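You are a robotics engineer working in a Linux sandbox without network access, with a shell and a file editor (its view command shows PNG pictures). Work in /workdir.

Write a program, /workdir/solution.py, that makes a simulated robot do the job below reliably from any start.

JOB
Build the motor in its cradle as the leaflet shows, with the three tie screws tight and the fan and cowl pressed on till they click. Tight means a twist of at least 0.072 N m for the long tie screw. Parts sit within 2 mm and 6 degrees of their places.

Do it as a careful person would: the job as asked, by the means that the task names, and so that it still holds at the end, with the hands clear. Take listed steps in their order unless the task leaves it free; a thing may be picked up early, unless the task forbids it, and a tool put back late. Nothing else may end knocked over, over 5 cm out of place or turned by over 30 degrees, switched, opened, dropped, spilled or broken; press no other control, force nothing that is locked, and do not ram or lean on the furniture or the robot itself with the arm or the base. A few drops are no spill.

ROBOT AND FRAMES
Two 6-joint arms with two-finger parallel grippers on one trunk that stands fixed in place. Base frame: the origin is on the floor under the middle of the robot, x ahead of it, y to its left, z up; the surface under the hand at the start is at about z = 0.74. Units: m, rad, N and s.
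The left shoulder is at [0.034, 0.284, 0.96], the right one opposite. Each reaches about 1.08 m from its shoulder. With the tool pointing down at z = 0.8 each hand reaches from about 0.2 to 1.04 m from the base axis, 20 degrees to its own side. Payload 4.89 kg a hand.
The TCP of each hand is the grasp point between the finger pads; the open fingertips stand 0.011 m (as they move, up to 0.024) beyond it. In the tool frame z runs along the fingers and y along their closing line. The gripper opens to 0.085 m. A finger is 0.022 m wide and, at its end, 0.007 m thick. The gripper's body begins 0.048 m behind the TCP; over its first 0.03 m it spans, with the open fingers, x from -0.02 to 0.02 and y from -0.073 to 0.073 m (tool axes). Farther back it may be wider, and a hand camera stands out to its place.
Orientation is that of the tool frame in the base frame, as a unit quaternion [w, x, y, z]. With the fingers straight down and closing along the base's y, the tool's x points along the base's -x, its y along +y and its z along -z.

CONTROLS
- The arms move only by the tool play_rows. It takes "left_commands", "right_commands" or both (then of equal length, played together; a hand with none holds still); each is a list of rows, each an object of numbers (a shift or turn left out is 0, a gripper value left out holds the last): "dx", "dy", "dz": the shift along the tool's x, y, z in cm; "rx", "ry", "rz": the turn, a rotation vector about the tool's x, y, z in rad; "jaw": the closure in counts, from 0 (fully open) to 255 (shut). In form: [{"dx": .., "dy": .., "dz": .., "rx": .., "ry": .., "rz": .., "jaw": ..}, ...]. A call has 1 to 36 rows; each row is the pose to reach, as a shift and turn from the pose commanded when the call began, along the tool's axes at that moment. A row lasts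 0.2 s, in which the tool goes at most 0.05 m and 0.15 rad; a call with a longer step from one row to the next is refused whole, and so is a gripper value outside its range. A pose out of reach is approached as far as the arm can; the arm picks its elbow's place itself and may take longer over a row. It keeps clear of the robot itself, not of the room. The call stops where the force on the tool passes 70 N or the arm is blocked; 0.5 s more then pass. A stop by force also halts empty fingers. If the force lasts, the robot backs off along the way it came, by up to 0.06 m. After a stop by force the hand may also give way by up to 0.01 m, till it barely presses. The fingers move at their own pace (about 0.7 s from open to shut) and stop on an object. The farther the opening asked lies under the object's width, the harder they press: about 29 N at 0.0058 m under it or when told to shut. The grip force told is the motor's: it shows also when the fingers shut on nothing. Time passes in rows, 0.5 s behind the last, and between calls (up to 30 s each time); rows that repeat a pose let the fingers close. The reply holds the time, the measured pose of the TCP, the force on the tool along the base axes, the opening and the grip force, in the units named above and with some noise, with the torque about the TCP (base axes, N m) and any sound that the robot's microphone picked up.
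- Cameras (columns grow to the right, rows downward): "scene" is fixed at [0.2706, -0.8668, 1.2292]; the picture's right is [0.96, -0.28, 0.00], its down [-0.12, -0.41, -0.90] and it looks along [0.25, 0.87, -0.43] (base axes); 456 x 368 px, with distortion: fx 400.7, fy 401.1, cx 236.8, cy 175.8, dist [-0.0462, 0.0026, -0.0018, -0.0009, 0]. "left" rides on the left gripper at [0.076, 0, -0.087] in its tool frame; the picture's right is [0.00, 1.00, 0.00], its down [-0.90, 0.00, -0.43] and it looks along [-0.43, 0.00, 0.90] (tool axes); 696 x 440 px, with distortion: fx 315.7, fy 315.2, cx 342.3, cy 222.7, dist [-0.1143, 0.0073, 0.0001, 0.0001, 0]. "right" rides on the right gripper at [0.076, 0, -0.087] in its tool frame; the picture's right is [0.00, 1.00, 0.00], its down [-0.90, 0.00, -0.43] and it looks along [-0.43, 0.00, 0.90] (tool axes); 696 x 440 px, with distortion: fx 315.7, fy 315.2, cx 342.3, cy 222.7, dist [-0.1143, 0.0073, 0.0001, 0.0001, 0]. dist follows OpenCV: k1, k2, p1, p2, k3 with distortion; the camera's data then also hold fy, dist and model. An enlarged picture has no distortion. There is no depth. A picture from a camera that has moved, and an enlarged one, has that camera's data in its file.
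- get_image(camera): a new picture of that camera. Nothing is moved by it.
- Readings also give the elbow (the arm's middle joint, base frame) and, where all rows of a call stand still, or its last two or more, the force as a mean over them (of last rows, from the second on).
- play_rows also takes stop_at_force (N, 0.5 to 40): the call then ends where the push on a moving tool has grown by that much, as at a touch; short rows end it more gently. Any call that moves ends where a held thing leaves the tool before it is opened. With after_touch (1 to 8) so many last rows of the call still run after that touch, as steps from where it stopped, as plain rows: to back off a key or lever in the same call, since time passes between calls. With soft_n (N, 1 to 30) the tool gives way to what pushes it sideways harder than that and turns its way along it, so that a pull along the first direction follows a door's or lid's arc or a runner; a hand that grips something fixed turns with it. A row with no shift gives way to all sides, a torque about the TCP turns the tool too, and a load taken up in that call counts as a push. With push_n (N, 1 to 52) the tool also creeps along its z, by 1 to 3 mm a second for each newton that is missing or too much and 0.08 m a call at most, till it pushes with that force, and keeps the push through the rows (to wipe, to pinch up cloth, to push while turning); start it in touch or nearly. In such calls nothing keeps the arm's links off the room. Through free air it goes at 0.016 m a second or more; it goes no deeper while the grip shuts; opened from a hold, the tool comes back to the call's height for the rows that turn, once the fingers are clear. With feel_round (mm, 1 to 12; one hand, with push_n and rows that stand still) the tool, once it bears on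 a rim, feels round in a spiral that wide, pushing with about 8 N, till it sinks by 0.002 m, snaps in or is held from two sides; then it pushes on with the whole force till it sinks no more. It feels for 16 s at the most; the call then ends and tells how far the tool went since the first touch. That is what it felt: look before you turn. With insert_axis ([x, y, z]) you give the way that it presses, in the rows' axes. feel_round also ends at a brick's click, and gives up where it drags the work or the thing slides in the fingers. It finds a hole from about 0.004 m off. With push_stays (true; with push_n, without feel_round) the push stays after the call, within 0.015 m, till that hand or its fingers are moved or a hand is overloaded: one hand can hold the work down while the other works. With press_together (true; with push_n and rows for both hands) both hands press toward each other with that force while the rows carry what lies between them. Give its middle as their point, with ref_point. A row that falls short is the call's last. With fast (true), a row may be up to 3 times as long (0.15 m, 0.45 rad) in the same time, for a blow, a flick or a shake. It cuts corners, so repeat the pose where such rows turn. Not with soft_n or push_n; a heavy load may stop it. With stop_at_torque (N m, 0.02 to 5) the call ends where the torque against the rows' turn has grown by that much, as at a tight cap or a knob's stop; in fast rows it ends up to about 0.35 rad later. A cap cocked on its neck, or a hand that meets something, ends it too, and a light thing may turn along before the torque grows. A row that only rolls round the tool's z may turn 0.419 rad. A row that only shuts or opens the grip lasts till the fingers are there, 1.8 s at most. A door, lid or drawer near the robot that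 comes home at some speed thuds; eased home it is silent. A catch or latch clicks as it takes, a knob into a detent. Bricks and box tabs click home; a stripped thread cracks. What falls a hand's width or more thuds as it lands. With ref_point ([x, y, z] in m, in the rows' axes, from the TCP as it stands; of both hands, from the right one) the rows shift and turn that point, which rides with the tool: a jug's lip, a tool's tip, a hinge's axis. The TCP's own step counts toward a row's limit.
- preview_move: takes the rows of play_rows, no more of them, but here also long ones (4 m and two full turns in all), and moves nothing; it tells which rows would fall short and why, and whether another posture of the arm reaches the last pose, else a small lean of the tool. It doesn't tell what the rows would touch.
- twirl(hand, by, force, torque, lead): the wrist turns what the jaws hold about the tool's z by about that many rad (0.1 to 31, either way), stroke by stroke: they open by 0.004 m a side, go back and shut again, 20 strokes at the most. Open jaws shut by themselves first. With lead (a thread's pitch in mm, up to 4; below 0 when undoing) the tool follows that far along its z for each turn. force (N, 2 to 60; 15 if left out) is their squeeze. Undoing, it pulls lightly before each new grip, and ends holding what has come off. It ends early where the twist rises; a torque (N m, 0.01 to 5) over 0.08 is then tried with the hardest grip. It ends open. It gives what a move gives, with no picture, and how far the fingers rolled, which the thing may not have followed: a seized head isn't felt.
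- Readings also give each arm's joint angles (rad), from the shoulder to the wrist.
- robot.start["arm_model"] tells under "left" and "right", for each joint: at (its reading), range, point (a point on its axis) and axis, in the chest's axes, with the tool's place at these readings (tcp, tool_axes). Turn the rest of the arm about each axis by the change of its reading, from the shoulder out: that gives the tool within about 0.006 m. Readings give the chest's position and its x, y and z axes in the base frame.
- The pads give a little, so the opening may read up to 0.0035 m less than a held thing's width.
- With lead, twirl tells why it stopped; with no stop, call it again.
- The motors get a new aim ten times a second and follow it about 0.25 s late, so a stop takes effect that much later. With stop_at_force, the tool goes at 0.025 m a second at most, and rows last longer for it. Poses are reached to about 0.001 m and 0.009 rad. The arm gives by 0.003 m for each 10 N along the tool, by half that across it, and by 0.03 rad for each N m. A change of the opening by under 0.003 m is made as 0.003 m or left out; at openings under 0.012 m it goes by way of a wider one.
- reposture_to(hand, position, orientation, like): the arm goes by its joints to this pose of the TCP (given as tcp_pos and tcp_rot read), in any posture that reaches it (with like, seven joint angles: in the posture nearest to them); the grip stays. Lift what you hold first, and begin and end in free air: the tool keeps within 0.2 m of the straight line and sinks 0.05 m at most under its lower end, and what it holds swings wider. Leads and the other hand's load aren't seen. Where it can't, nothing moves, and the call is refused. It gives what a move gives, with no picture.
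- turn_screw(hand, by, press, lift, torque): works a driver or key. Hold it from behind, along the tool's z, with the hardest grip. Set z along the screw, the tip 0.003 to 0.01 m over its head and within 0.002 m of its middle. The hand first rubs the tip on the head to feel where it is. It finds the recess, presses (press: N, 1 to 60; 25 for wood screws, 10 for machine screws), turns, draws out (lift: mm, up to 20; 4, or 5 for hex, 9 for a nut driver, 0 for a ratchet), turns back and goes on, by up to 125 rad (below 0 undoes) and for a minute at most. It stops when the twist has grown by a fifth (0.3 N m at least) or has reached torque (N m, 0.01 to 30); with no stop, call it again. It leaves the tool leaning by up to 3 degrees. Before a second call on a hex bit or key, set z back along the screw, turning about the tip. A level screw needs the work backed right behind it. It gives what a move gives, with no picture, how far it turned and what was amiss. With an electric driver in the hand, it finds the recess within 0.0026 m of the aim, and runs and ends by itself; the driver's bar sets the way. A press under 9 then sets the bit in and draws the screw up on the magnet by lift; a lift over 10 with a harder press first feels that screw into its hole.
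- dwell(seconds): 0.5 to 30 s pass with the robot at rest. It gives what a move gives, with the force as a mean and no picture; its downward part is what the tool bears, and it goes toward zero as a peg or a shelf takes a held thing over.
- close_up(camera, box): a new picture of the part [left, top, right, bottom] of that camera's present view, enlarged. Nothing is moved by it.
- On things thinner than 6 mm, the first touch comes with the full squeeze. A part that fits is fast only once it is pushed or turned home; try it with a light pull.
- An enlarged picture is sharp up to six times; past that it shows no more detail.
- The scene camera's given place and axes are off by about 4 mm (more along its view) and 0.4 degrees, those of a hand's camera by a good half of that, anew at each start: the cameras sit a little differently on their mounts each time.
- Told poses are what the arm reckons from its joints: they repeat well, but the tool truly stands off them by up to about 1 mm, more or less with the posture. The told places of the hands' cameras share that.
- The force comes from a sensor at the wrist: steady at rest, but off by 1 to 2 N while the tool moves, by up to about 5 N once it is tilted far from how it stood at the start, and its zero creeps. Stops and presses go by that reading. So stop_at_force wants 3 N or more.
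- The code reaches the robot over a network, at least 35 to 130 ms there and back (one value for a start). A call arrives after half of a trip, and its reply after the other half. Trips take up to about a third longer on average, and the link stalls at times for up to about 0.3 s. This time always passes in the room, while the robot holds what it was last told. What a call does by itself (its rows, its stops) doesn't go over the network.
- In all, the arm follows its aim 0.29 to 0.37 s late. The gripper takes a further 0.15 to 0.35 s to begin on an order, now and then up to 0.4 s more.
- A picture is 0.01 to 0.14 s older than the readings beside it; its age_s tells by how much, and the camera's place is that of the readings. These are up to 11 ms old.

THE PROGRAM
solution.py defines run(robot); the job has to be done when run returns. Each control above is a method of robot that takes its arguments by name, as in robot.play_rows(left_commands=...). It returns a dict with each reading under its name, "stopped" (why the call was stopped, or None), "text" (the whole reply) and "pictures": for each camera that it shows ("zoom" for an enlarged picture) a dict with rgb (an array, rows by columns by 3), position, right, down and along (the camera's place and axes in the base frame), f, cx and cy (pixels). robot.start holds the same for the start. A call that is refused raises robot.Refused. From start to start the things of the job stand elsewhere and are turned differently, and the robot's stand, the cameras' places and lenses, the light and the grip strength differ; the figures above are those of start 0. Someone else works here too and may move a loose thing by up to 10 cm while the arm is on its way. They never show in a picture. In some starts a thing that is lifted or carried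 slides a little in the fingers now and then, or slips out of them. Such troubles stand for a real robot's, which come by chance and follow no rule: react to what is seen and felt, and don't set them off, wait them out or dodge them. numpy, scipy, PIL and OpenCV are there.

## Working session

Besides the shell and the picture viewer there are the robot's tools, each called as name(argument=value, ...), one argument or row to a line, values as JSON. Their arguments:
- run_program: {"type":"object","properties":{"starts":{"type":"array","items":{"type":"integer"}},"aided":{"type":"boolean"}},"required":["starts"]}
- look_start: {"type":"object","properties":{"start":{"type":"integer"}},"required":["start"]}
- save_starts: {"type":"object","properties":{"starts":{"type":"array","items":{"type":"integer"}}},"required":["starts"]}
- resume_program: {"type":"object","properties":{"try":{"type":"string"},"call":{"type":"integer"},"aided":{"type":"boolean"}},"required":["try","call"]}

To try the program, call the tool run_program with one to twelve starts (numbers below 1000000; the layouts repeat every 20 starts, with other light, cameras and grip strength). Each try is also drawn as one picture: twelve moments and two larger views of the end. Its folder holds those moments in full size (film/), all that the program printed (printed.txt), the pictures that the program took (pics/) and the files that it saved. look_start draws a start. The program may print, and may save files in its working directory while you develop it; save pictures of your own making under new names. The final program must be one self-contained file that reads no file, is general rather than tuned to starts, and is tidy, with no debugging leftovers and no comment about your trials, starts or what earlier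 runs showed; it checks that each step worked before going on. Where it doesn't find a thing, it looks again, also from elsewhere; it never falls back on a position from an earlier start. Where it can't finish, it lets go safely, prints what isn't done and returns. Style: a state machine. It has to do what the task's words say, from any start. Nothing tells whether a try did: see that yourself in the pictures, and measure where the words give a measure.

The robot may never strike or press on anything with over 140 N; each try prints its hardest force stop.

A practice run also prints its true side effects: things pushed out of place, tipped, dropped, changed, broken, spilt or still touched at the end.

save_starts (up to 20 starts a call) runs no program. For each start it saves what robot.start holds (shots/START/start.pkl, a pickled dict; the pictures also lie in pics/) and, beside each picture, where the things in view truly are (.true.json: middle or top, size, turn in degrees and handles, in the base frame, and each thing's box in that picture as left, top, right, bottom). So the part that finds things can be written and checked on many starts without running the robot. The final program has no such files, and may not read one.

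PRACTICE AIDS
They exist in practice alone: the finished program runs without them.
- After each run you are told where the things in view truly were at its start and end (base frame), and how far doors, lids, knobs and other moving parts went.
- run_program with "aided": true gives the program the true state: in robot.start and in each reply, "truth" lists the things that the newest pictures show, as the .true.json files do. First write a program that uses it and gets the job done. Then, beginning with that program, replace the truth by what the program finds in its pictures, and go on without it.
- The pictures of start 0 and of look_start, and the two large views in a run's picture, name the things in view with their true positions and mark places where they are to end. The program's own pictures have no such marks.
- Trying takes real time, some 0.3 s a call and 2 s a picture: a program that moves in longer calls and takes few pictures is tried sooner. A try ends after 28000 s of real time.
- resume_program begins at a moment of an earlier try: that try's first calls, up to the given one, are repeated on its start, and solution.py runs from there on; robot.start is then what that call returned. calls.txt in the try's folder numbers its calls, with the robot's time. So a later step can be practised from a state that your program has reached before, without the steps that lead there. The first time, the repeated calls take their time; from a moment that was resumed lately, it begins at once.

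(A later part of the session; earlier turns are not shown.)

```bash
cd /workdir; cat src/c_vision.py
```

```text
# -------------------------------------------------------------------- vision

def brightness_slopes(image):
    return [cv2.Sobel(image, cv2.CV_32F, *way, scale=1 / 8) for way in ((1, 0), (0, 1))]


class View:
    """An undistorted picture with its camera's pose and its brightness slopes."""

    def __init__(self, picture, mount=None, tint=None):
        rgb = np.ascontiguousarray(picture["rgb"])
        self.f, self.cx, self.cy = picture["f"], picture["cx"], picture["cy"]
        axes = np.column_stack([picture["right"], picture["down"], picture["along"]])
        self.told = Pose(picture["position"], Rotation.from_matrix(axes).as_matrix())
        self.camera = self.told * mount if mount else self.told
        self.image = cv2.GaussianBlur(rgb.astype(np.float32), (0, 0), 1.1)
        self.size = np.array(rgb.shape[1::-1])
        self.dx, self.dy = brightness_slopes(self.image)
        self.grain = max(0.35, float(np.percentile(np.linalg.norm(self.dx, axis=2), 30)) * 1.3)
        self.tint, self.maps, self.blockers = tint, None, []

    def edge_maps(self):
        if self.maps is None:
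            self.maps = direction_maps(self.dx / self.grain, self.dy / self.grain)
        return self.maps

    def pixels(self):
        return np.stack(np.meshgrid(*(np.arange(float(size)) for size in self.size)), -1)

    def table_colour(self):
        grid = np.stack(np.meshgrid(*np.linspace(*WORK_AREA, 60).T, [TABLE]), -1).reshape(-1, 3)
        uv = self.project(grid)
        return np.median(self.read(self.image, uv[self.inside(uv)]), axis=0)

    def strangeness(self, uv):
        """How far the colours of pixels are from the table's, in light or shade; from 1 on it counts."""
        shade = np.log((self.read(self.image, uv) + 8) / (self.tint + 8))
        return np.maximum(np.std(shade, axis=-1) / 0.065, -shade.mean(-1) / 0.9)

    def bare(self, uv):
        return self.strangeness(uv) < 1.4

    def hidden(self, points, solids):
        """Which points are behind one of the solids."""
        hidden = np.zeros(len(points), bool)
        for shape, pose in solids:
            hidden |= shape.hides(pose.local(points), pose.local(self.camera.p))
        return hidden

    def shows(self, uv, solids):
        """Which pixels one of the solids covers."""
        return self.hidden(self.camera.p + self.rays(uv).reshape(-1, 3), solids).reshape(uv.shape[:-1])

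    def covered(self, solids, margin):
        """A mask of the solids, with a margin of that many pixels."""
        mask = np.uint8(self.shows(self.pixels()[::2, ::2], solids))
        return cv2.resize(cv2.dilate(mask, np.ones((margin + 1,) * 2, np.uint8)), tuple(self.size)) > 0

    def project(self, points):
        local = self.camera.local(points)
        depth = np.maximum(local[..., 2:], 1e-3)
        return local[..., :2] / depth * self.f + [self.cx, self.cy]

    def rays(self, uv):
        flat = (np.asarray(uv, float) - [self.cx, self.cy]) / self.f
        return np.concatenate([flat, np.ones_like(flat[..., :1])], -1) @ self.camera.R.T

    def on_level(self, uv, level):
        rays = self.rays(uv)
        return self.camera.p + rays * (level - self.camera.p[2]) / np.minimum(rays[..., 2:], -0.05)

    def inside(self, uv, margin=3):
        return np.all((uv >= margin) & (uv < self.size - margin), axis=-1)

    def scale(self, point):
        """Pixels to the metre at a point."""
        return self.f / max(self.camera.local(point)[2], 0.02)

    @staticmethod
    def read(image, uv):
        uv = np.asarray(uv, np.float32)
        flat = uv.reshape(-1, 2)
        padded = np.pad(flat, ((0, -len(flat) % 1024), (0, 0))).reshape(-1, 1024, 2)
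        values = cv2.remap(image, padded, None, cv2.INTER_LINEAR, borderMode=cv2.BORDER_REPLICATE)
        return values.reshape(-1, *image.shape[2:])[:len(flat)].reshape(*uv.shape[:-1], *image.shape[2:])

    def slopes(self, uv, normal):
        """The slopes of the colours across and along an edge, in units of the grain."""
        dx, dy = self.read(self.dx, uv), self.read(self.dy, uv)
        nx, ny = normal[..., :1], normal[..., 1:]
        return (dx * nx + dy * ny) / self.grain, (dy * nx - dx * ny) / self.grain


class Outline:
    """The edge points of a shape that a view shows, with their normals in the picture."""

    def __init__(self, view, shape, pose, blockers=(), spacing=5):
        eye = view.camera.p
        points, tangents, self.tags = shape.edges(pose.local(eye), spacing / view.scale(pose.at(shape.middle)))
        world = pose.at(points)
        uv = view.project(world)
        along = view.project(world + tangents @ pose.R.T * 1e-4) - uv
        keep = view.inside(uv) & ~shape.hides(points, pose.local(eye))
        keep &= ~view.hidden(world, [*blockers, *view.blockers])
        along = unit(along[keep])
        self.points, self.uv, self.tags = points[keep], uv[keep], self.tags[keep]
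        self.normal = np.column_stack([-along[:, 1], along[:, 0]])


def edge_worth(across, along):
    """Between 0 and 1: how much the slopes look like an edge of the wanted direction."""
    across, along = np.sum(across ** 2, axis=-1), np.sum(along ** 2, axis=-1)
    return np.maximum(across - 3 * along, 0) / (across + along + 12)


def nearest_edges(view, uv, normal, reach):
    """For each point the offset of the best edge within reach along its normal, and its weight."""
    steps = np.arange(-np.ceil(reach) - 1, np.ceil(reach) + 1.5, 0.5 if reach < 5 else 1.0)
    tangent = np.column_stack([normal[:, 1], -normal[:, 0]])
    line = uv[:, None] + steps[:, None] * normal[:, None]
    band = line[None] + np.array([-1.5, 0, 1.5])[:, None, None, None] * tangent[None, :, None]
    across, along = (slope.mean(0) for slope in view.slopes(band, normal[None, :, None]))
    strength, worth = np.linalg.norm(across, axis=-1), edge_worth(across, along)
    before, here, after = strength[:, :-2], strength[:, 1:-1], strength[:, 2:]
    merit = (here > before) * (here >= after) * worth[:, 1:-1] * here ** 0.3
    merit *= np.exp(-(steps[1:-1] / reach) ** 2 * 1.5)
    rows, best = np.arange(len(uv)), merit.argmax(1)
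    before, here, after = before[rows, best], here[rows, best], after[rows, best]
    between = 0.5 * (after - before) / np.maximum(2 * here - before - after, 1e-6)
    offset = steps[1:-1][best] + np.clip(between, -0.5, 0.5) * (steps[1] - steps[0])
    return offset, worth[rows, best + 1] * (merit[rows, best] > 0)


def edge_equations(view, outline, pose, reach):
    """Weighted equations of the edge offsets, in shifts and turns of the thing."""
    world = pose.at(outline.points)
    offset, weight = nearest_edges(view, view.project(world), outline.normal, reach)
    local = view.camera.local(world)
    gain = np.column_stack([outline.normal, -np.sum(outline.normal * local[:, :2], 1) / local[:, 2]])
    outward = gain @ view.camera.R.T
    weight = weight / (1 + (offset / max(0.4 * reach, 0.8)) ** 2) ** 2
    return np.hstack([outward, np.cross(world - pose.p, outward)]), offset * local[:, 2] / view.f, weight


def direction_maps(dx, dy, count=12):
    """For each of count directions, a picture of how well thin edges of that normal show."""
    xx, xy, yy = np.sum(dx * dx, 2), np.sum(dx * dy, 2), np.sum(dy * dy, 2)
    whole, maps = xx + yy, []
    for angle in np.arange(count) * np.pi / count:
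        cos, sin = np.float32(np.cos(angle)), np.float32(np.sin(angle))
        across = cos * cos * xx + 2 * cos * sin * xy + sin * sin * yy
        around = cv2.blur(across, (7, 7))
        maps.append(np.maximum(4 * across - 3 * whole, 0) / (0.7 * whole + 0.6 * around + 12))
    return np.array(maps)


def slide_scores(maps, uv, normal, reach):
    """The mean edge worth of an outline for each shift within reach (columns, rows)."""
    reach = np.asarray(reach, int)
    bins = np.round(np.arctan2(normal[:, 1], normal[:, 0]) / np.pi * len(maps)).astype(int) % len(maps)
    scores = np.zeros(2 * reach[::-1] + 1, np.float32)
    size = np.array(maps.shape[:0:-1])
    for point, k in zip(np.round(uv).astype(int), bins):
        low, high = np.maximum(point - reach, 0), np.minimum(point + reach + 1, size)
        if np.all(high > low):
            a, b = low - point + reach, high - point + reach
            scores[a[1]:b[1], a[0]:b[0]] += maps[k, low[1]:high[1], low[0]:high[0]]
    return scores / max(len(uv), 1)


def peaks(scores, count, apart):
    """The best local maxima as (score, column, row)."""
    rows, columns = np.nonzero(scores >= cv2.dilate(scores, np.ones((2 * apart + 1,) * 2, np.uint8)))
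    order = np.argsort(-scores[rows, columns])[:count]
    return [(float(scores[rows[k], columns[k]]), columns[k], rows[k]) for k in order]


class Fit:
    """A pose measured in a view: how well its edges show, and how firmly they fix the pose."""

    def __init__(self, pose, score=0.0, firmness=None):
        self.pose, self.score = pose, score
        self.firmness = np.zeros((6, 6)) if firmness is None else firmness


def slack(shift, angles, axes=np.eye(3), lever=(0, 0, 0)):
    """How far a pose may be off: mm along the axes, degrees about them round a pivot lever behind its foot."""
    effect = np.block([[axes, np.cross(axes.T, lever).T], [np.zeros((3, 3)), axes]])
    return effect @ np.diag(np.r_[np.multiply(shift, MM), np.multiply(angles, DEG)] ** 2) @ effect.T


def refine(views, shape, guess, spread, blockers=(), reaches=(6, 4, 3, 2, 1.5)):
    """Pulls a shape onto the edges near it in some views, as far as the slack in spread lets it."""
    pose, prior = guess, np.linalg.inv(spread)
    for reach in reaches:
        outlines = [Outline(view, shape, pose, blockers) for view in views]
        if min(len(outline.uv) for outline in outlines) < 12:
            return Fit(pose)
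        equations = [edge_equations(view, outline, pose, reach) for view, outline in zip(views, outlines)]
        effect, offset, weight = map(np.concatenate, zip(*equations))
        weight = weight * min(1.0, 60 / len(weight)) / (0.15 * MM) ** 2
        firmness = effect.T @ (effect * weight[:, None])
        away = np.r_[pose.p - guess.p, turn_vector(pose.R @ guess.R.T)]
        step = np.linalg.solve(firmness + prior, effect.T @ (offset * weight) - prior @ away)
        pose = Pose(pose.p + step[:3], turn(step[3:]) @ pose.R)
    edges = [nearest_edges(view, view.project(pose.at(outline.points)), outline.normal, 2)
             for view, outline in zip(views, outlines)]
    return Fit(pose, min(np.mean(worth * np.exp(-(offset / 1.3) ** 2)) for offset, worth in edges), firmness)


def match(view, shape, guess, spread, blockers=(), reach=4 * MM, variants=None, tries=3):
    """The best fit of a shape within reach of a guess, or of any variant of the guess."""
    found = []
    for start in variants or [guess]:
        outline = Outline(view, shape, start, blockers, spacing=7)
        if len(outline.uv) < 10:
            continue
        middle = start.at(outline.points.mean(0))
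        pixels = int(min(reach * view.scale(middle), 150)) + 1
        scores = slide_scores(view.edge_maps(), outline.uv, outline.normal, (pixels, pixels))
        slope = (view.project(middle + np.eye(3) * 1e-4) - view.project(middle)).T / 1e-4
        loose = spread[:3, :3] @ slope.T
        for score, column, row in peaks(cv2.GaussianBlur(scores, (0, 0), 1.0), tries, 3):
            shift = loose @ np.linalg.solve(slope @ loose, [column - pixels, row - pixels])
            found.append((score, start.moved(shift)))
    found.sort(key=lambda item: -item[0])
    fits = [refine([view], shape, pose, spread, blockers) for _, pose in found[:tries]]
    return max(fits, key=lambda fit: fit.score, default=Fit(guess))


def solve_mount(views, fits, start):
    """How the camera truly sits on its hand, and where the thing is that all views show."""
    spread = np.array([2.5 * MM, 2.5 * MM, 5 * MM] + [0.005] * 3 + [0.01, 0.01, 1 * MM] + [0.002, 0.002, 0.2])
    wobble = np.diag(np.square([0.25 * MM] * 3 + [0.002] * 3))
    matrix, pull = np.diag(1 / spread ** 2), np.zeros(12)
    for view, fit in zip(views, fits):
        pose = view.told * view.camera.inverse() * fit.pose
        axes, lever = view.told.R, np.cross(np.eye(3), pose.p - view.told.p).T
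        effect = np.hstack([-np.block([[axes, lever @ axes], [np.zeros((3, 3)), axes]]), np.eye(6)])
        weight = np.linalg.inv(np.linalg.inv(fit.firmness + np.eye(6)) + wobble)
        matrix += effect.T @ weight @ effect
        pull += effect.T @ weight @ np.r_[pose.p - start.p, turn_vector(pose.R @ start.R.T)]
    found = np.linalg.solve(matrix, pull)
    return Pose(found[:3], turn(found[3:6])), Pose(start.p + found[6:9], yawed(start.yaw + found[11]))


def calibrated(views, shape, start):
    """The camera's mount and the pose of a thing on the table; and how many of the views agree with them."""
    mount, pose = Pose(), start
    for depths, reach in ((range(-12, 13, 3), 12 * MM), ((-2, 0, 2), 3 * MM)):
        fits = []
        for view in views:
            view.camera = view.told * mount
            variants = [pose.moved(unit(pose.p - view.camera.p) * depth * MM) for depth in depths]
            fits.append(match(view, shape, pose, slack((3, 3, 3), (0.3, 0.3, 3)), (), reach, variants, tries=5))
        sure = [k for k, fit in enumerate(fits) if fit.score > 0.5]
        mount, pose = solve_mount([views[k] for k in sure], [fits[k] for k in sure], Pose(start.p, pose.R))
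    return mount, pose, len(sure)


def standing(shape, pose):
    """The stand of a thing that waits at a pose, as a list of solids."""
    return [(shape.stand, pose.raised(-shape.sunk))] if shape.stand else []


def apartness(view, shape, pose):
    """Two shares: how well the thing covers the table, and how much bare table is round it."""
    solids = [(shape, pose)] + standing(shape, pose)
    corners = view.project(np.vstack([solid.hull(place) for solid, place in solids]))
    pitch = (shape.stand or shape).radius / 14 * view.scale(pose.p)
    uv = np.stack(np.meshgrid(*(np.arange(a - 7 * pitch, b + 7 * pitch, pitch)
                                for a, b in zip(corners.min(0), corners.max(0)))), -1)
    away = cv2.distanceTransform(np.uint8(~view.shows(uv, solids)), cv2.DIST_L2, 3)
    seen, bare = view.inside(uv) & ~view.shows(uv, view.blockers), view.bare(uv)
    body, halo = away == 0, (away > 2.5) & (away < 4.5)
    return np.sum(body & seen & ~bare) / max(body.sum(), 1), np.mean(bare[halo & seen].tolist() or [0])


def sightings(view, shape, table, count=4):
    """Fits of a waiting thing at the places of a view where its top rings show best."""
    level = table + shape.sunk
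    corners = view.on_level([[0, 0], [view.size[0], 0], view.size, [0, view.size[1]]], level + shape.rings[0][3])
    low, high = np.maximum(corners[:, :2].min(0), WORK_AREA[0]), np.minimum(corners[:, :2].max(0), WORK_AREA[1])
    if np.any(high - low < 20 * MM):
        return []
    pitch = max(np.sqrt(np.prod(high - low)) / 500, min(shape.radius / 10, 1.25 * MM))
    grid = np.stack(np.meshgrid(*(np.arange(a, b, pitch) for a, b in zip(low, high))), -1)
    scores, planes = 0, {}
    for _, _, radius, z, _, _ in shape.rings[:shape.top]:
        key = round(z / (2 * MM))
        if key not in planes:
            flat = view.read(view.image, view.project(np.dstack([grid, np.full(grid.shape[:2], level + z)])))
            planes[key] = direction_maps(*brightness_slopes(flat / view.grain))
        angles = np.arange(24) * np.pi / 12
        normal, half = np.column_stack([np.cos(angles), np.sin(angles)]), np.array(grid.shape[1::-1]) // 2
        scores = scores + slide_scores(planes[key], half + normal * radius / pitch, normal, half)
    fits = []
    for _, column, row in peaks(cv2.GaussianBlur(scores, (0, 0), 0.7), count, 6):
        guess = Pose([*(low + pitch * np.array([column, row])), level])
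        fits.append(match(view, shape, guess, slack((2, 2, 0.5), (0.1, 0.1, 3)), standing(shape, guess),
                          reach=3 * MM, variants=shape.turns(guess), tries=2))
    return fits


def changes(before, after, table):
    """How much each pixel of a view differs from an earlier view from the same place; from 1 on it counts."""
    uv, near = after.pixels(), np.ones((3, 3), np.uint8)
    new = np.log(after.image + 30)
    old = np.log(before.read(before.image, before.project(after.on_level(uv, table + 30 * MM))) + 30)
    old += np.median(new - old, axis=(0, 1))
    light = np.maximum(new - cv2.dilate(old, near), cv2.erode(old, near) - new).max(-1)
    change = np.maximum(np.std(new - old, axis=-1) / 0.03, light / 0.12)
    return change * (after.strangeness(uv) > 0.6) * ~after.covered(after.blockers, 8)


def patches(change, count=4):
    """The weightiest connected parts of a change, each as a mask."""
    total, labels = cv2.connectedComponents(cv2.dilate(np.uint8(change > 1), np.ones((5, 5), np.uint8)))
    weights = np.bincount(labels.ravel(), np.clip(change - 1, 0, 1.5).ravel())
    return [(labels == k) & (change > 1) for k in np.argsort(-weights)[:count] if weights[k] > 20]


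def overlap(view, shape, pose, patch, blockers):
    """The share that a patch and the part of a thing that shows have in common."""
    uv = view.pixels()[::5, ::5]
    body, patch = view.shows(uv, [(shape, pose)]), patch[::5, ::5]
    points = view.camera.p + view.rays(uv[body]) * view.camera.local(pose.at(shape.middle))[2]
    body[body] = patch[body] | ~view.hidden(points, blockers)
    return np.sum(body & patch) / max(np.sum(body | patch), 1)


def hunt(view, shape, patch, levels, blockers, count=6):
    """Fits of a thing that rests in any way on one of the levels, about where the view shows a patch."""
    middle = np.argwhere(patch).mean(0)[::-1]
    shrink = min(80 / max(shape.height, 2 * shape.radius) / view.scale(view.on_level(middle, levels[0])), 1)
    small, weight = (cv2.resize(image, None, fx=shrink, fy=shrink, interpolation=cv2.INTER_AREA)
                     for image in (view.image, np.float32(patch)))
    maps = direction_maps(*brightness_slopes(cv2.GaussianBlur(small, (0, 0), 0.8) / view.grain))
    maps = np.array([cv2.GaussianBlur(one, (0, 0), 0.8) for one in maps])
    maps *= 0.3 + 0.7 * cv2.dilate(weight, np.ones((5, 5), np.uint8))
    found, total, reach = [], 1500, np.array([36, 36])
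    for level, k in product(levels, range(total // (1 + shape.reversible))):
        axes = yawed(2.4 * k) @ turn([0, np.arccos(1 - (2 * k + 1) / total), 0])
        height = level + shape.resting(axes)
        outline = Outline(view, shape, Pose(view.on_level(middle, height) - axes @ shape.middle, axes), (), 4 / shrink)
        scores = slide_scores(maps, (outline.uv + 0.5) * shrink - 0.5, outline.normal, reach)
        shift = (cv2.minMaxLoc(scores)[3] - reach) / shrink
        found.append(Fit(Pose(view.on_level(middle + shift, height) - axes @ shape.middle, axes),
                         scores.max() * np.sqrt(len(outline.uv))))
    found = sorted(found, key=lambda fit: -fit.score)[:200]
    found.sort(key=lambda fit: -fit.score * overlap(view, shape, fit.pose, patch, blockers))
    fits = []
    while found and len(fits) < count:
        guess = found[0].pose
        found = [fit for fit in found if fit.pose.R[:, 2] @ guess.R[:, 2] < np.cos(12 * DEG) or norm(fit.pose.p - guess.p) > 20 * MM]
        spread = slack((3, 3, 3), (5, 5, 5), lever=-guess.R @ shape.middle)
        fit = match(view, shape, guess, spread, blockers, 3 * MM, shape.turns(guess), tries=2)
        fits.append(refine([view], shape, fit.pose, spread, blockers))
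        fits[-1].score *= np.sqrt(overlap(view, shape, fits[-1].pose, patch, blockers))
    return sorted(fits, key=lambda fit: -fit.score)


def lying(marks, shape, spot, floor):
    """The pose of a slender thing near a spot whose silhouette covers most of what some views mark.

    marks: views, each with a picture that is 1 on the thing, -1 beside it and 0 where that can't be told.
    floor: tells for points how high the things under them are.
    The pose is bred from many guesses, each a middle and an axis.
    """
    heights = (np.arange(50) + 0.5) / 50 * shape.height
    radii = np.array([max((outer for *_, outer, foot, top in shape.tubes if foot < z < top), default=0) for z in heights])
    along, across = heights - shape.height / 2, np.outer(radii, [-0.7, -0.35, 0, 0.35, 0.7])

    def worth(middles, axes):
        spines = middles[:, None] + along[:, None] * axes[:, None]
        sunk = floor(spines[:, 2::5]) + radii[2::5] - spines[:, 2::5, 2]
        total = -np.abs(sunk.max(1)) / 0.15 - middles[:, 2] / 0.6
        for view, mark in marks:
            sides = np.cross(axes, unit(middles - view.camera.p))
            points = spines[:, :, None] + across[..., None] * unit(sides)[:, None, None]
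            covered = view.read(np.pad(mark[1:-1, 1:-1], 1), view.project(points)).mean(2) @ radii / radii.sum()
            total += covered * np.linalg.norm(sides, axis=1) / len(marks)
        return total

    chance = np.random.default_rng(0)
    axes = unit(chance.normal(size=(5000, 3)) * [1, 1, 0.2])
    middles = spot + axes * chance.uniform(-0.4, 0.4, (5000, 1)) * shape.height + UP * chance.uniform(0, 0.02, (5000, 1))
    for spread in np.geomspace(0.1, 0.003, 24):
        best = np.tile(np.argsort(-worth(middles, axes))[:40], 25)
        steps = chance.normal(size=(3, len(best), 3)) * spread * (np.arange(len(best)) >= 40)[:, None]
        middles = middles[best] + (steps[0] * 0.3 + axes[best] * steps[1, :, :1]) * shape.height
        axes = unit(axes[best] + steps[2]) * np.where(np.arange(len(best)) < 850, 1, -1)[:, None]
    pose = swung(Pose(middles[0] - shape.middle), shape.middle, axes[0])
    return Fit(pose, worth(middles[:1], axes[:1])[0] + middles[0, 2] / 0.6)


def confirmed(first, second, shape, pose, blockers):
    """The best fit in two views of a thing that the first of them shows as if at a pose."""
    ray = unit(pose.at(shape.middle) - first.camera.p)
    hinge = unit(np.cross(ray, pose.R[:, 2]))
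    variants = [swung(pose, shape.middle, turn(hinge * angle * DEG) @ pose.R[:, 2]).moved(ray * depth * MM)
                for angle in range(-18, 19, 3) for depth in range(-16, 17, 8)]
    spread = slack((1, 1, 5), (3, 3, 3), swing(UP, -ray), -pose.R @ shape.middle)
    fit = match(second, shape, pose, spread, blockers, 3 * MM, variants, tries=4)
    return refine([first, second], shape, fit.pose, spread, blockers, (10, 8, 6, 4, 3, 2))


def corners(mask):
    """The pixels at the corners of the box round a mask."""
    return np.array([[x, y] for x in (columns.min(), columns.max()) for y in (rows.min(), rows.max())])
```

```bash
cd /workdir; cat src/d_arm.py; cat src/e_bench.py
```

```text
# ----------------------------------------------------------------------- arm

def tool(position, yaw=0.0, pitch=0.0):
    """A tool pose with the fingers down, turned by yaw and leaned forward by pitch."""
    return Pose(position, yawed(yaw) @ turn([0, -pitch, 0]) @ DOWN)


def fingertips(point, opening, yaw, pitch=0.0):
    """The tool pose that has the middle between its fingertips at a point."""
    return tool(point, yaw, pitch) * Pose(-UP * fingertip_reach(opening))


def heading(pose):
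    """The yaw of a tool pose."""
    return float(np.arctan2(-pose.R[0, 1], pose.R[1, 1]))


def jaw_count(opening):
    return float(np.interp(opening / MM, [0, 10.4, 18.4, 28.4, 38.4, 52.4, 65.3, 85.2],
                           [255, 225, 200, 170, 140, 100, 60, 0]))


class Arm:
    """One arm with its hand and camera, moved by absolute poses."""

    def __init__(self, robot, side):
        self.robot, self.side, self.sign = robot, side, 1 if side == "left" else -1
        self.clicks = 0                                            # how many it has heard
        self.take(robot.start)
        self.aim = self.pose
        self.lens = robot.start["pictures"][side]
        self.seat = self.pose.inverse() * View(self.lens).told     # the camera as told, in the tool frame
        self.mount = Pose()                                        # what calibration adds to that
        self.table, self.tint = TABLE, None                        # the table as this arm and camera find it
        self.middles = []                                          # how far aside the camera has seen held parts

    def take(self, reply):
        w, x, y, z = reply[self.side + "_tcp_rot"]
        self.pose = Pose(reply[self.side + "_tcp_pos"], Rotation.from_quat([x, y, z, w]).as_matrix())
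        self.opening, self.squeeze = reply[self.side + "_gripper_width"], reply[self.side + "_finger_force"]
        self.stopped = reply["stopped"]
        self.clicks += bool(re.search("heard:.*(snap|click)", reply["text"]))

    def mirrored(self, place):
        """The upright hand's pose at a place that is given for the left arm."""
        return tool(np.multiply(place, [1, self.sign, 1]))

    def commands(self, poses, jaw=None):
        rows = []
        for pose in poses:
            step = self.aim.inverse() * pose
            values = np.r_[step.p * 100, turn_vector(step.R)].round(5).tolist()
            rows.append(dict(zip(("dx", "dy", "dz", "rx", "ry", "rz"), values)))
            if jaw is not None:
                rows[-1]["jaw"] = round(jaw)
        return {self.side + "_commands": rows}

    def reaches(self, *poses):
        return "would fall short" not in self.robot.preview_move(**self.commands(poses))["text"]

    def play(self, poses, jaw=None, **options):
        """Goes through poses, one a row.  Returns whether the call ran to its end."""
        for first in range(0, len(poses), 36):
            start, batch = self.aim, poses[first:first + 36]
            self.take(self.robot.play_rows(**self.commands(batch, jaw), **options))
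            self.aim = batch[-1]
            if self.stopped:
                way = unit(self.aim.p - start.p)
                on_line = Pose(start.p + way * (way @ (self.pose.p - start.p)), self.aim.R)
                self.aim = on_line if "row's line" in self.stopped else self.pose
                return False
        return True

    def line(self, start, end, step):
        """Poses from start to end; the yaw changes without passing the half turn."""
        first, last = heading(start), heading(end)
        lean = yawed(-first) @ start.R
        leaning = turn_vector(yawed(-last) @ end.R @ lean.T)
        count = int(np.ceil(max(norm(end.p - start.p) / step, (abs(last - first) + norm(leaning)) / 0.14, 1)))
        return [Pose(start.p + (end.p - start.p) * t, yawed(first + (last - first) * t) @ turn(leaning * t) @ lean)
                for t in np.arange(1, count + 1) / count]

    def move(self, *goals, step=0.035, jaw=None, **options):
        """Goes through free air along straight lines."""
        poses = []
        for goal in goals:
            poses += self.line(poses[-1] if poses else self.aim, goal, step)
        arrived = self.play(poses + poses[-1:], jaw, **options)
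        off = self.aim.inverse() * self.pose
        if arrived and norm(off.p) < 2 * MM and norm(turn_vector(off.R)) < 0.02:
            self.aim = self.aim * Pose(off.p * 0.2, turn(turn_vector(off.R) * 0.2))
        return arrived and norm(off.p) < 5 * MM

    def settle(self, goal, point=(0, 0, 0), within=0.75 * MM):
        """Nudges the aim till a point of the tool stands over where the goal pose has it."""
        for _ in range(3):
            miss = (goal.at(point) - self.pose.at(point)) * [1, 1, 0]
            if norm(miss) > within:
                self.play([self.aim.moved(0.7 * miss)] * 2)

    def grip(self, opening):
        self.play([self.aim], jaw_count(opening))

    def rest(self, seconds=0.5):
        self.take(self.robot.dwell(seconds=seconds))

    def turn_screw(self, **options):
        """Works the driver for one call.  Returns how far it turned."""
        reply = self.robot.turn_screw(hand=self.side, **options)
        self.take(reply)
        self.aim = self.pose
        return abs(reply["turned"])

    def overview(self):
        return self.picture([0, 0, *self.lens["rgb"].shape[1::-1]])

    def picture(self, box):
        reply = self.robot.close_up(camera=self.side, box=[int(value) for value in box])
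        view = View(reply["pictures"]["zoom"], self.mount, self.tint)
        if self.tint is None:
            view.tint = self.tint = view.table_colour()
        view.blockers = [(fingers(self.opening), self.pose)]
        return view

    def look(self, points, margin=6 * MM):
        """An enlarged picture of the place where the points are."""
        local = (self.pose * self.seat * self.mount).local(np.atleast_2d(points))
        depth = np.maximum(local[:, 2:], 0.03)
        flat = local[:, :2] / depth
        squared = np.minimum(np.sum(flat ** 2, 1, keepdims=True), 2)
        k1, k2 = self.lens["dist"][:2]
        uv = flat * (1 + k1 * squared + k2 * squared ** 2) * self.lens["f"] + [self.lens["cx"], self.lens["cy"]]
        pad = margin / depth * self.lens["f"]
        low, high = (uv - pad).min(0), (uv + pad).max(0)
        size = np.array(self.lens["rgb"].shape[1::-1])
        half = size / 2 * np.clip(max(*(high - low) / size, self.lens["f"] / depth.mean() / FINEST), 1 / 6, 1)
        middle = np.clip((low + high) / 2, half, size - half)
        return self.picture([*(middle - half), *(middle + half)])

    def viewpoint(self, target, distance, yaw, slant, pitch=0.0):
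        """The tool pose whose camera sees the target from that far, along a ray slanted forward."""
        pose = tool(target, yaw, pitch)
        ray = yawed(yaw) @ [np.sin(slant), 0, -np.cos(slant)]
        return pose.moved(-ray * distance - pose.R @ self.seat.p)

# --------------------------------------------------------------------- bench

COUNTS = {CRADLE: 1, FLANGE: 1, BEARING: 2, STATOR: 1, ROTOR: 1, SHIELD: 1, SCREW: 3, DRIVER: 1, SEAL: 1, FAN: 1,
          COWL: 1}


class Thing:
    """A shape at a pose.  One that is astray neither stands on the table nor waits in its stand."""

    def __init__(self, shape, pose, worth=0.0, astray=False):
        self.shape, self.pose, self.worth, self.astray = shape, pose, worth, astray

    def stand(self):
        return [] if self.astray else standing(self.shape, self.pose)

    def overlaps(self, other):
        return norm((self.pose.p - other.pose.p)[:2]) < 0.8 * (self.shape.radius + other.shape.radius)


def underside(opening):
    """Points on the lowest faces of the gripper, its camera and the wrist, in the tool frame."""
    half, tip = opening / 2 / MM, fingertip_reach(opening) / MM
    faces = [(-11, 11, half, half + 7, tip), (-11, 11, half, half + 14, tip - 6), (-20, 20, half, half + 30, -12),
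             (-20, 20, 0, 73, -28), (-55, 100, 0, 20, -80), (-38, 38, 0, 38, -95), (-110, 110, 0, 110, -185)]
    points = [(x, side * y, z) for x0, x1, y0, y1, z in faces for side in (-1, 1)
              for x in np.linspace(x0, x1, 9) for y in np.linspace(y0, y1, 5)]
    return np.array(points) * MM


class Bench:
    """What is known to be on the table: waiting things, their stands, and the motor as far as it is built."""

    def __init__(self):
        self.loose, self.built, self.stands = [], [], []

    def having(self, shape):
        return [thing for thing in self.loose if thing.shape is shape]

    def missing(self):
        known = [thing.shape for thing in self.loose + self.built]
        return [shape for shape, count in COUNTS.items() if known.count(shape) < count]

    def topmost(self, shape):
        return [thing for thing in self.stands + self.built if thing.shape is shape][-1]

    def solids(self, but=None):
        things = [thing for thing in self.loose + self.built + self.stands if thing is not but]
        return [(thing.shape, thing.pose) for thing in things] + sum((thing.stand() for thing in self.loose), [])

    def forget(self, thing):
        self.loose, self.built = ([other for other in things if other is not thing] for things in (self.loose, self.built))

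    def take(self, thing):
        """Notes that a thing has left its place, and that its stand stays."""
        self.forget(thing)
        for stand in (Thing(*solid) for solid in thing.stand()):
            if not any(stand.overlaps(other) for other in self.stands):
                self.stands.append(stand)

    def free_places(self, near, room):
        """Places on the table with that much room round them, the nearest first."""
        grid = np.mgrid[0.33:0.52:0.02, -0.44:0.45:0.02].reshape(2, -1).T
        grid = grid[gaps(np.column_stack([grid, 0 * grid[:, 0]]), self.posts())[0].min(1) > room]
        return grid[np.argsort(np.linalg.norm(grid - near[:2], axis=1))]

    def learn(self, view, table, shapes):
        """Takes in the things of these shapes that a view shows; the best fit explains a place."""
        seen = []
        for shape in shapes:
            for fit in sightings(view, shape, table, COUNTS[shape] + 3):
                cover, apart = apartness(view, shape, fit.pose)
                worth = fit.score * cover * (0.85 * cover if shape is SCREW else apart)
                if fit.score > 0.42 and worth > 0.3:
                    seen.append(Thing(shape, fit.pose, worth))
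        kept = []
        for thing in sorted(self.loose + seen, key=lambda thing: -thing.worth):
            alike = sum(other.shape is thing.shape for other in kept + self.built)
            if alike < COUNTS[thing.shape] and not any(thing.overlaps(other) for other in kept + self.built):
                kept.append(thing)
        self.loose = kept

    def riddles(self, view, table):
        """Which pixels show something on the table that no known thing explains."""
        uv = view.pixels()
        ground, solid = view.on_level(uv, table)[..., :2], ~view.bare(uv)
        known = np.uint8(view.shows(uv[::2, ::2], self.solids() + view.blockers))
        known = cv2.resize(cv2.dilate(known, np.ones((5, 5), np.uint8)), tuple(view.size)) > 0
        _, labels = cv2.connectedComponents(np.uint8(solid))
        beyond = np.unique(labels[~np.all((ground > WORK_AREA[0]) & (ground < WORK_AREA[1]), -1)])
        return solid & ~known & ~np.isin(labels, beyond)

    def landing(self, view, pixel, table):
        """Where the ray through a pixel first meets a known thing or the table."""
        points = np.array([view.on_level(pixel, level) for level in table + np.arange(160, -1, -2) * MM])
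        inside = np.maximum(*gaps(points, self.posts())).min(1, initial=1.0) < 0
        return points[inside.argmax()] if inside.any() else points[-1]

    def posts(self, but=None):
        """All solids as upright cylinders: x, y, radius and top."""
        rows = []
        for shape, pose in self.solids(but):
            rows += [[*pose.at([x, y, 0])[:2], outer, pose.p[2] + top] for x, y, _, outer, _, top in shape.tubes]
            rows += [[*pose.at(axes @ (low + high) / 2)[:2], norm((high - low)[:2]) / 2, pose.p[2] + high[2]]
                     for low, high, axes in shape.boxes]
        return np.array(rows).reshape(-1, 4)


def gaps(points, posts):
    """How far each point is beside and above each post."""
    beside = np.linalg.norm(points[:, None, :2] - posts[:, :2], axis=-1) - posts[:, 2]
    return beside, points[:, None, 2] - posts[:, 3]


def clearance(points, posts):
    return float(np.maximum(*gaps(points, posts)).min(initial=1.0))
```

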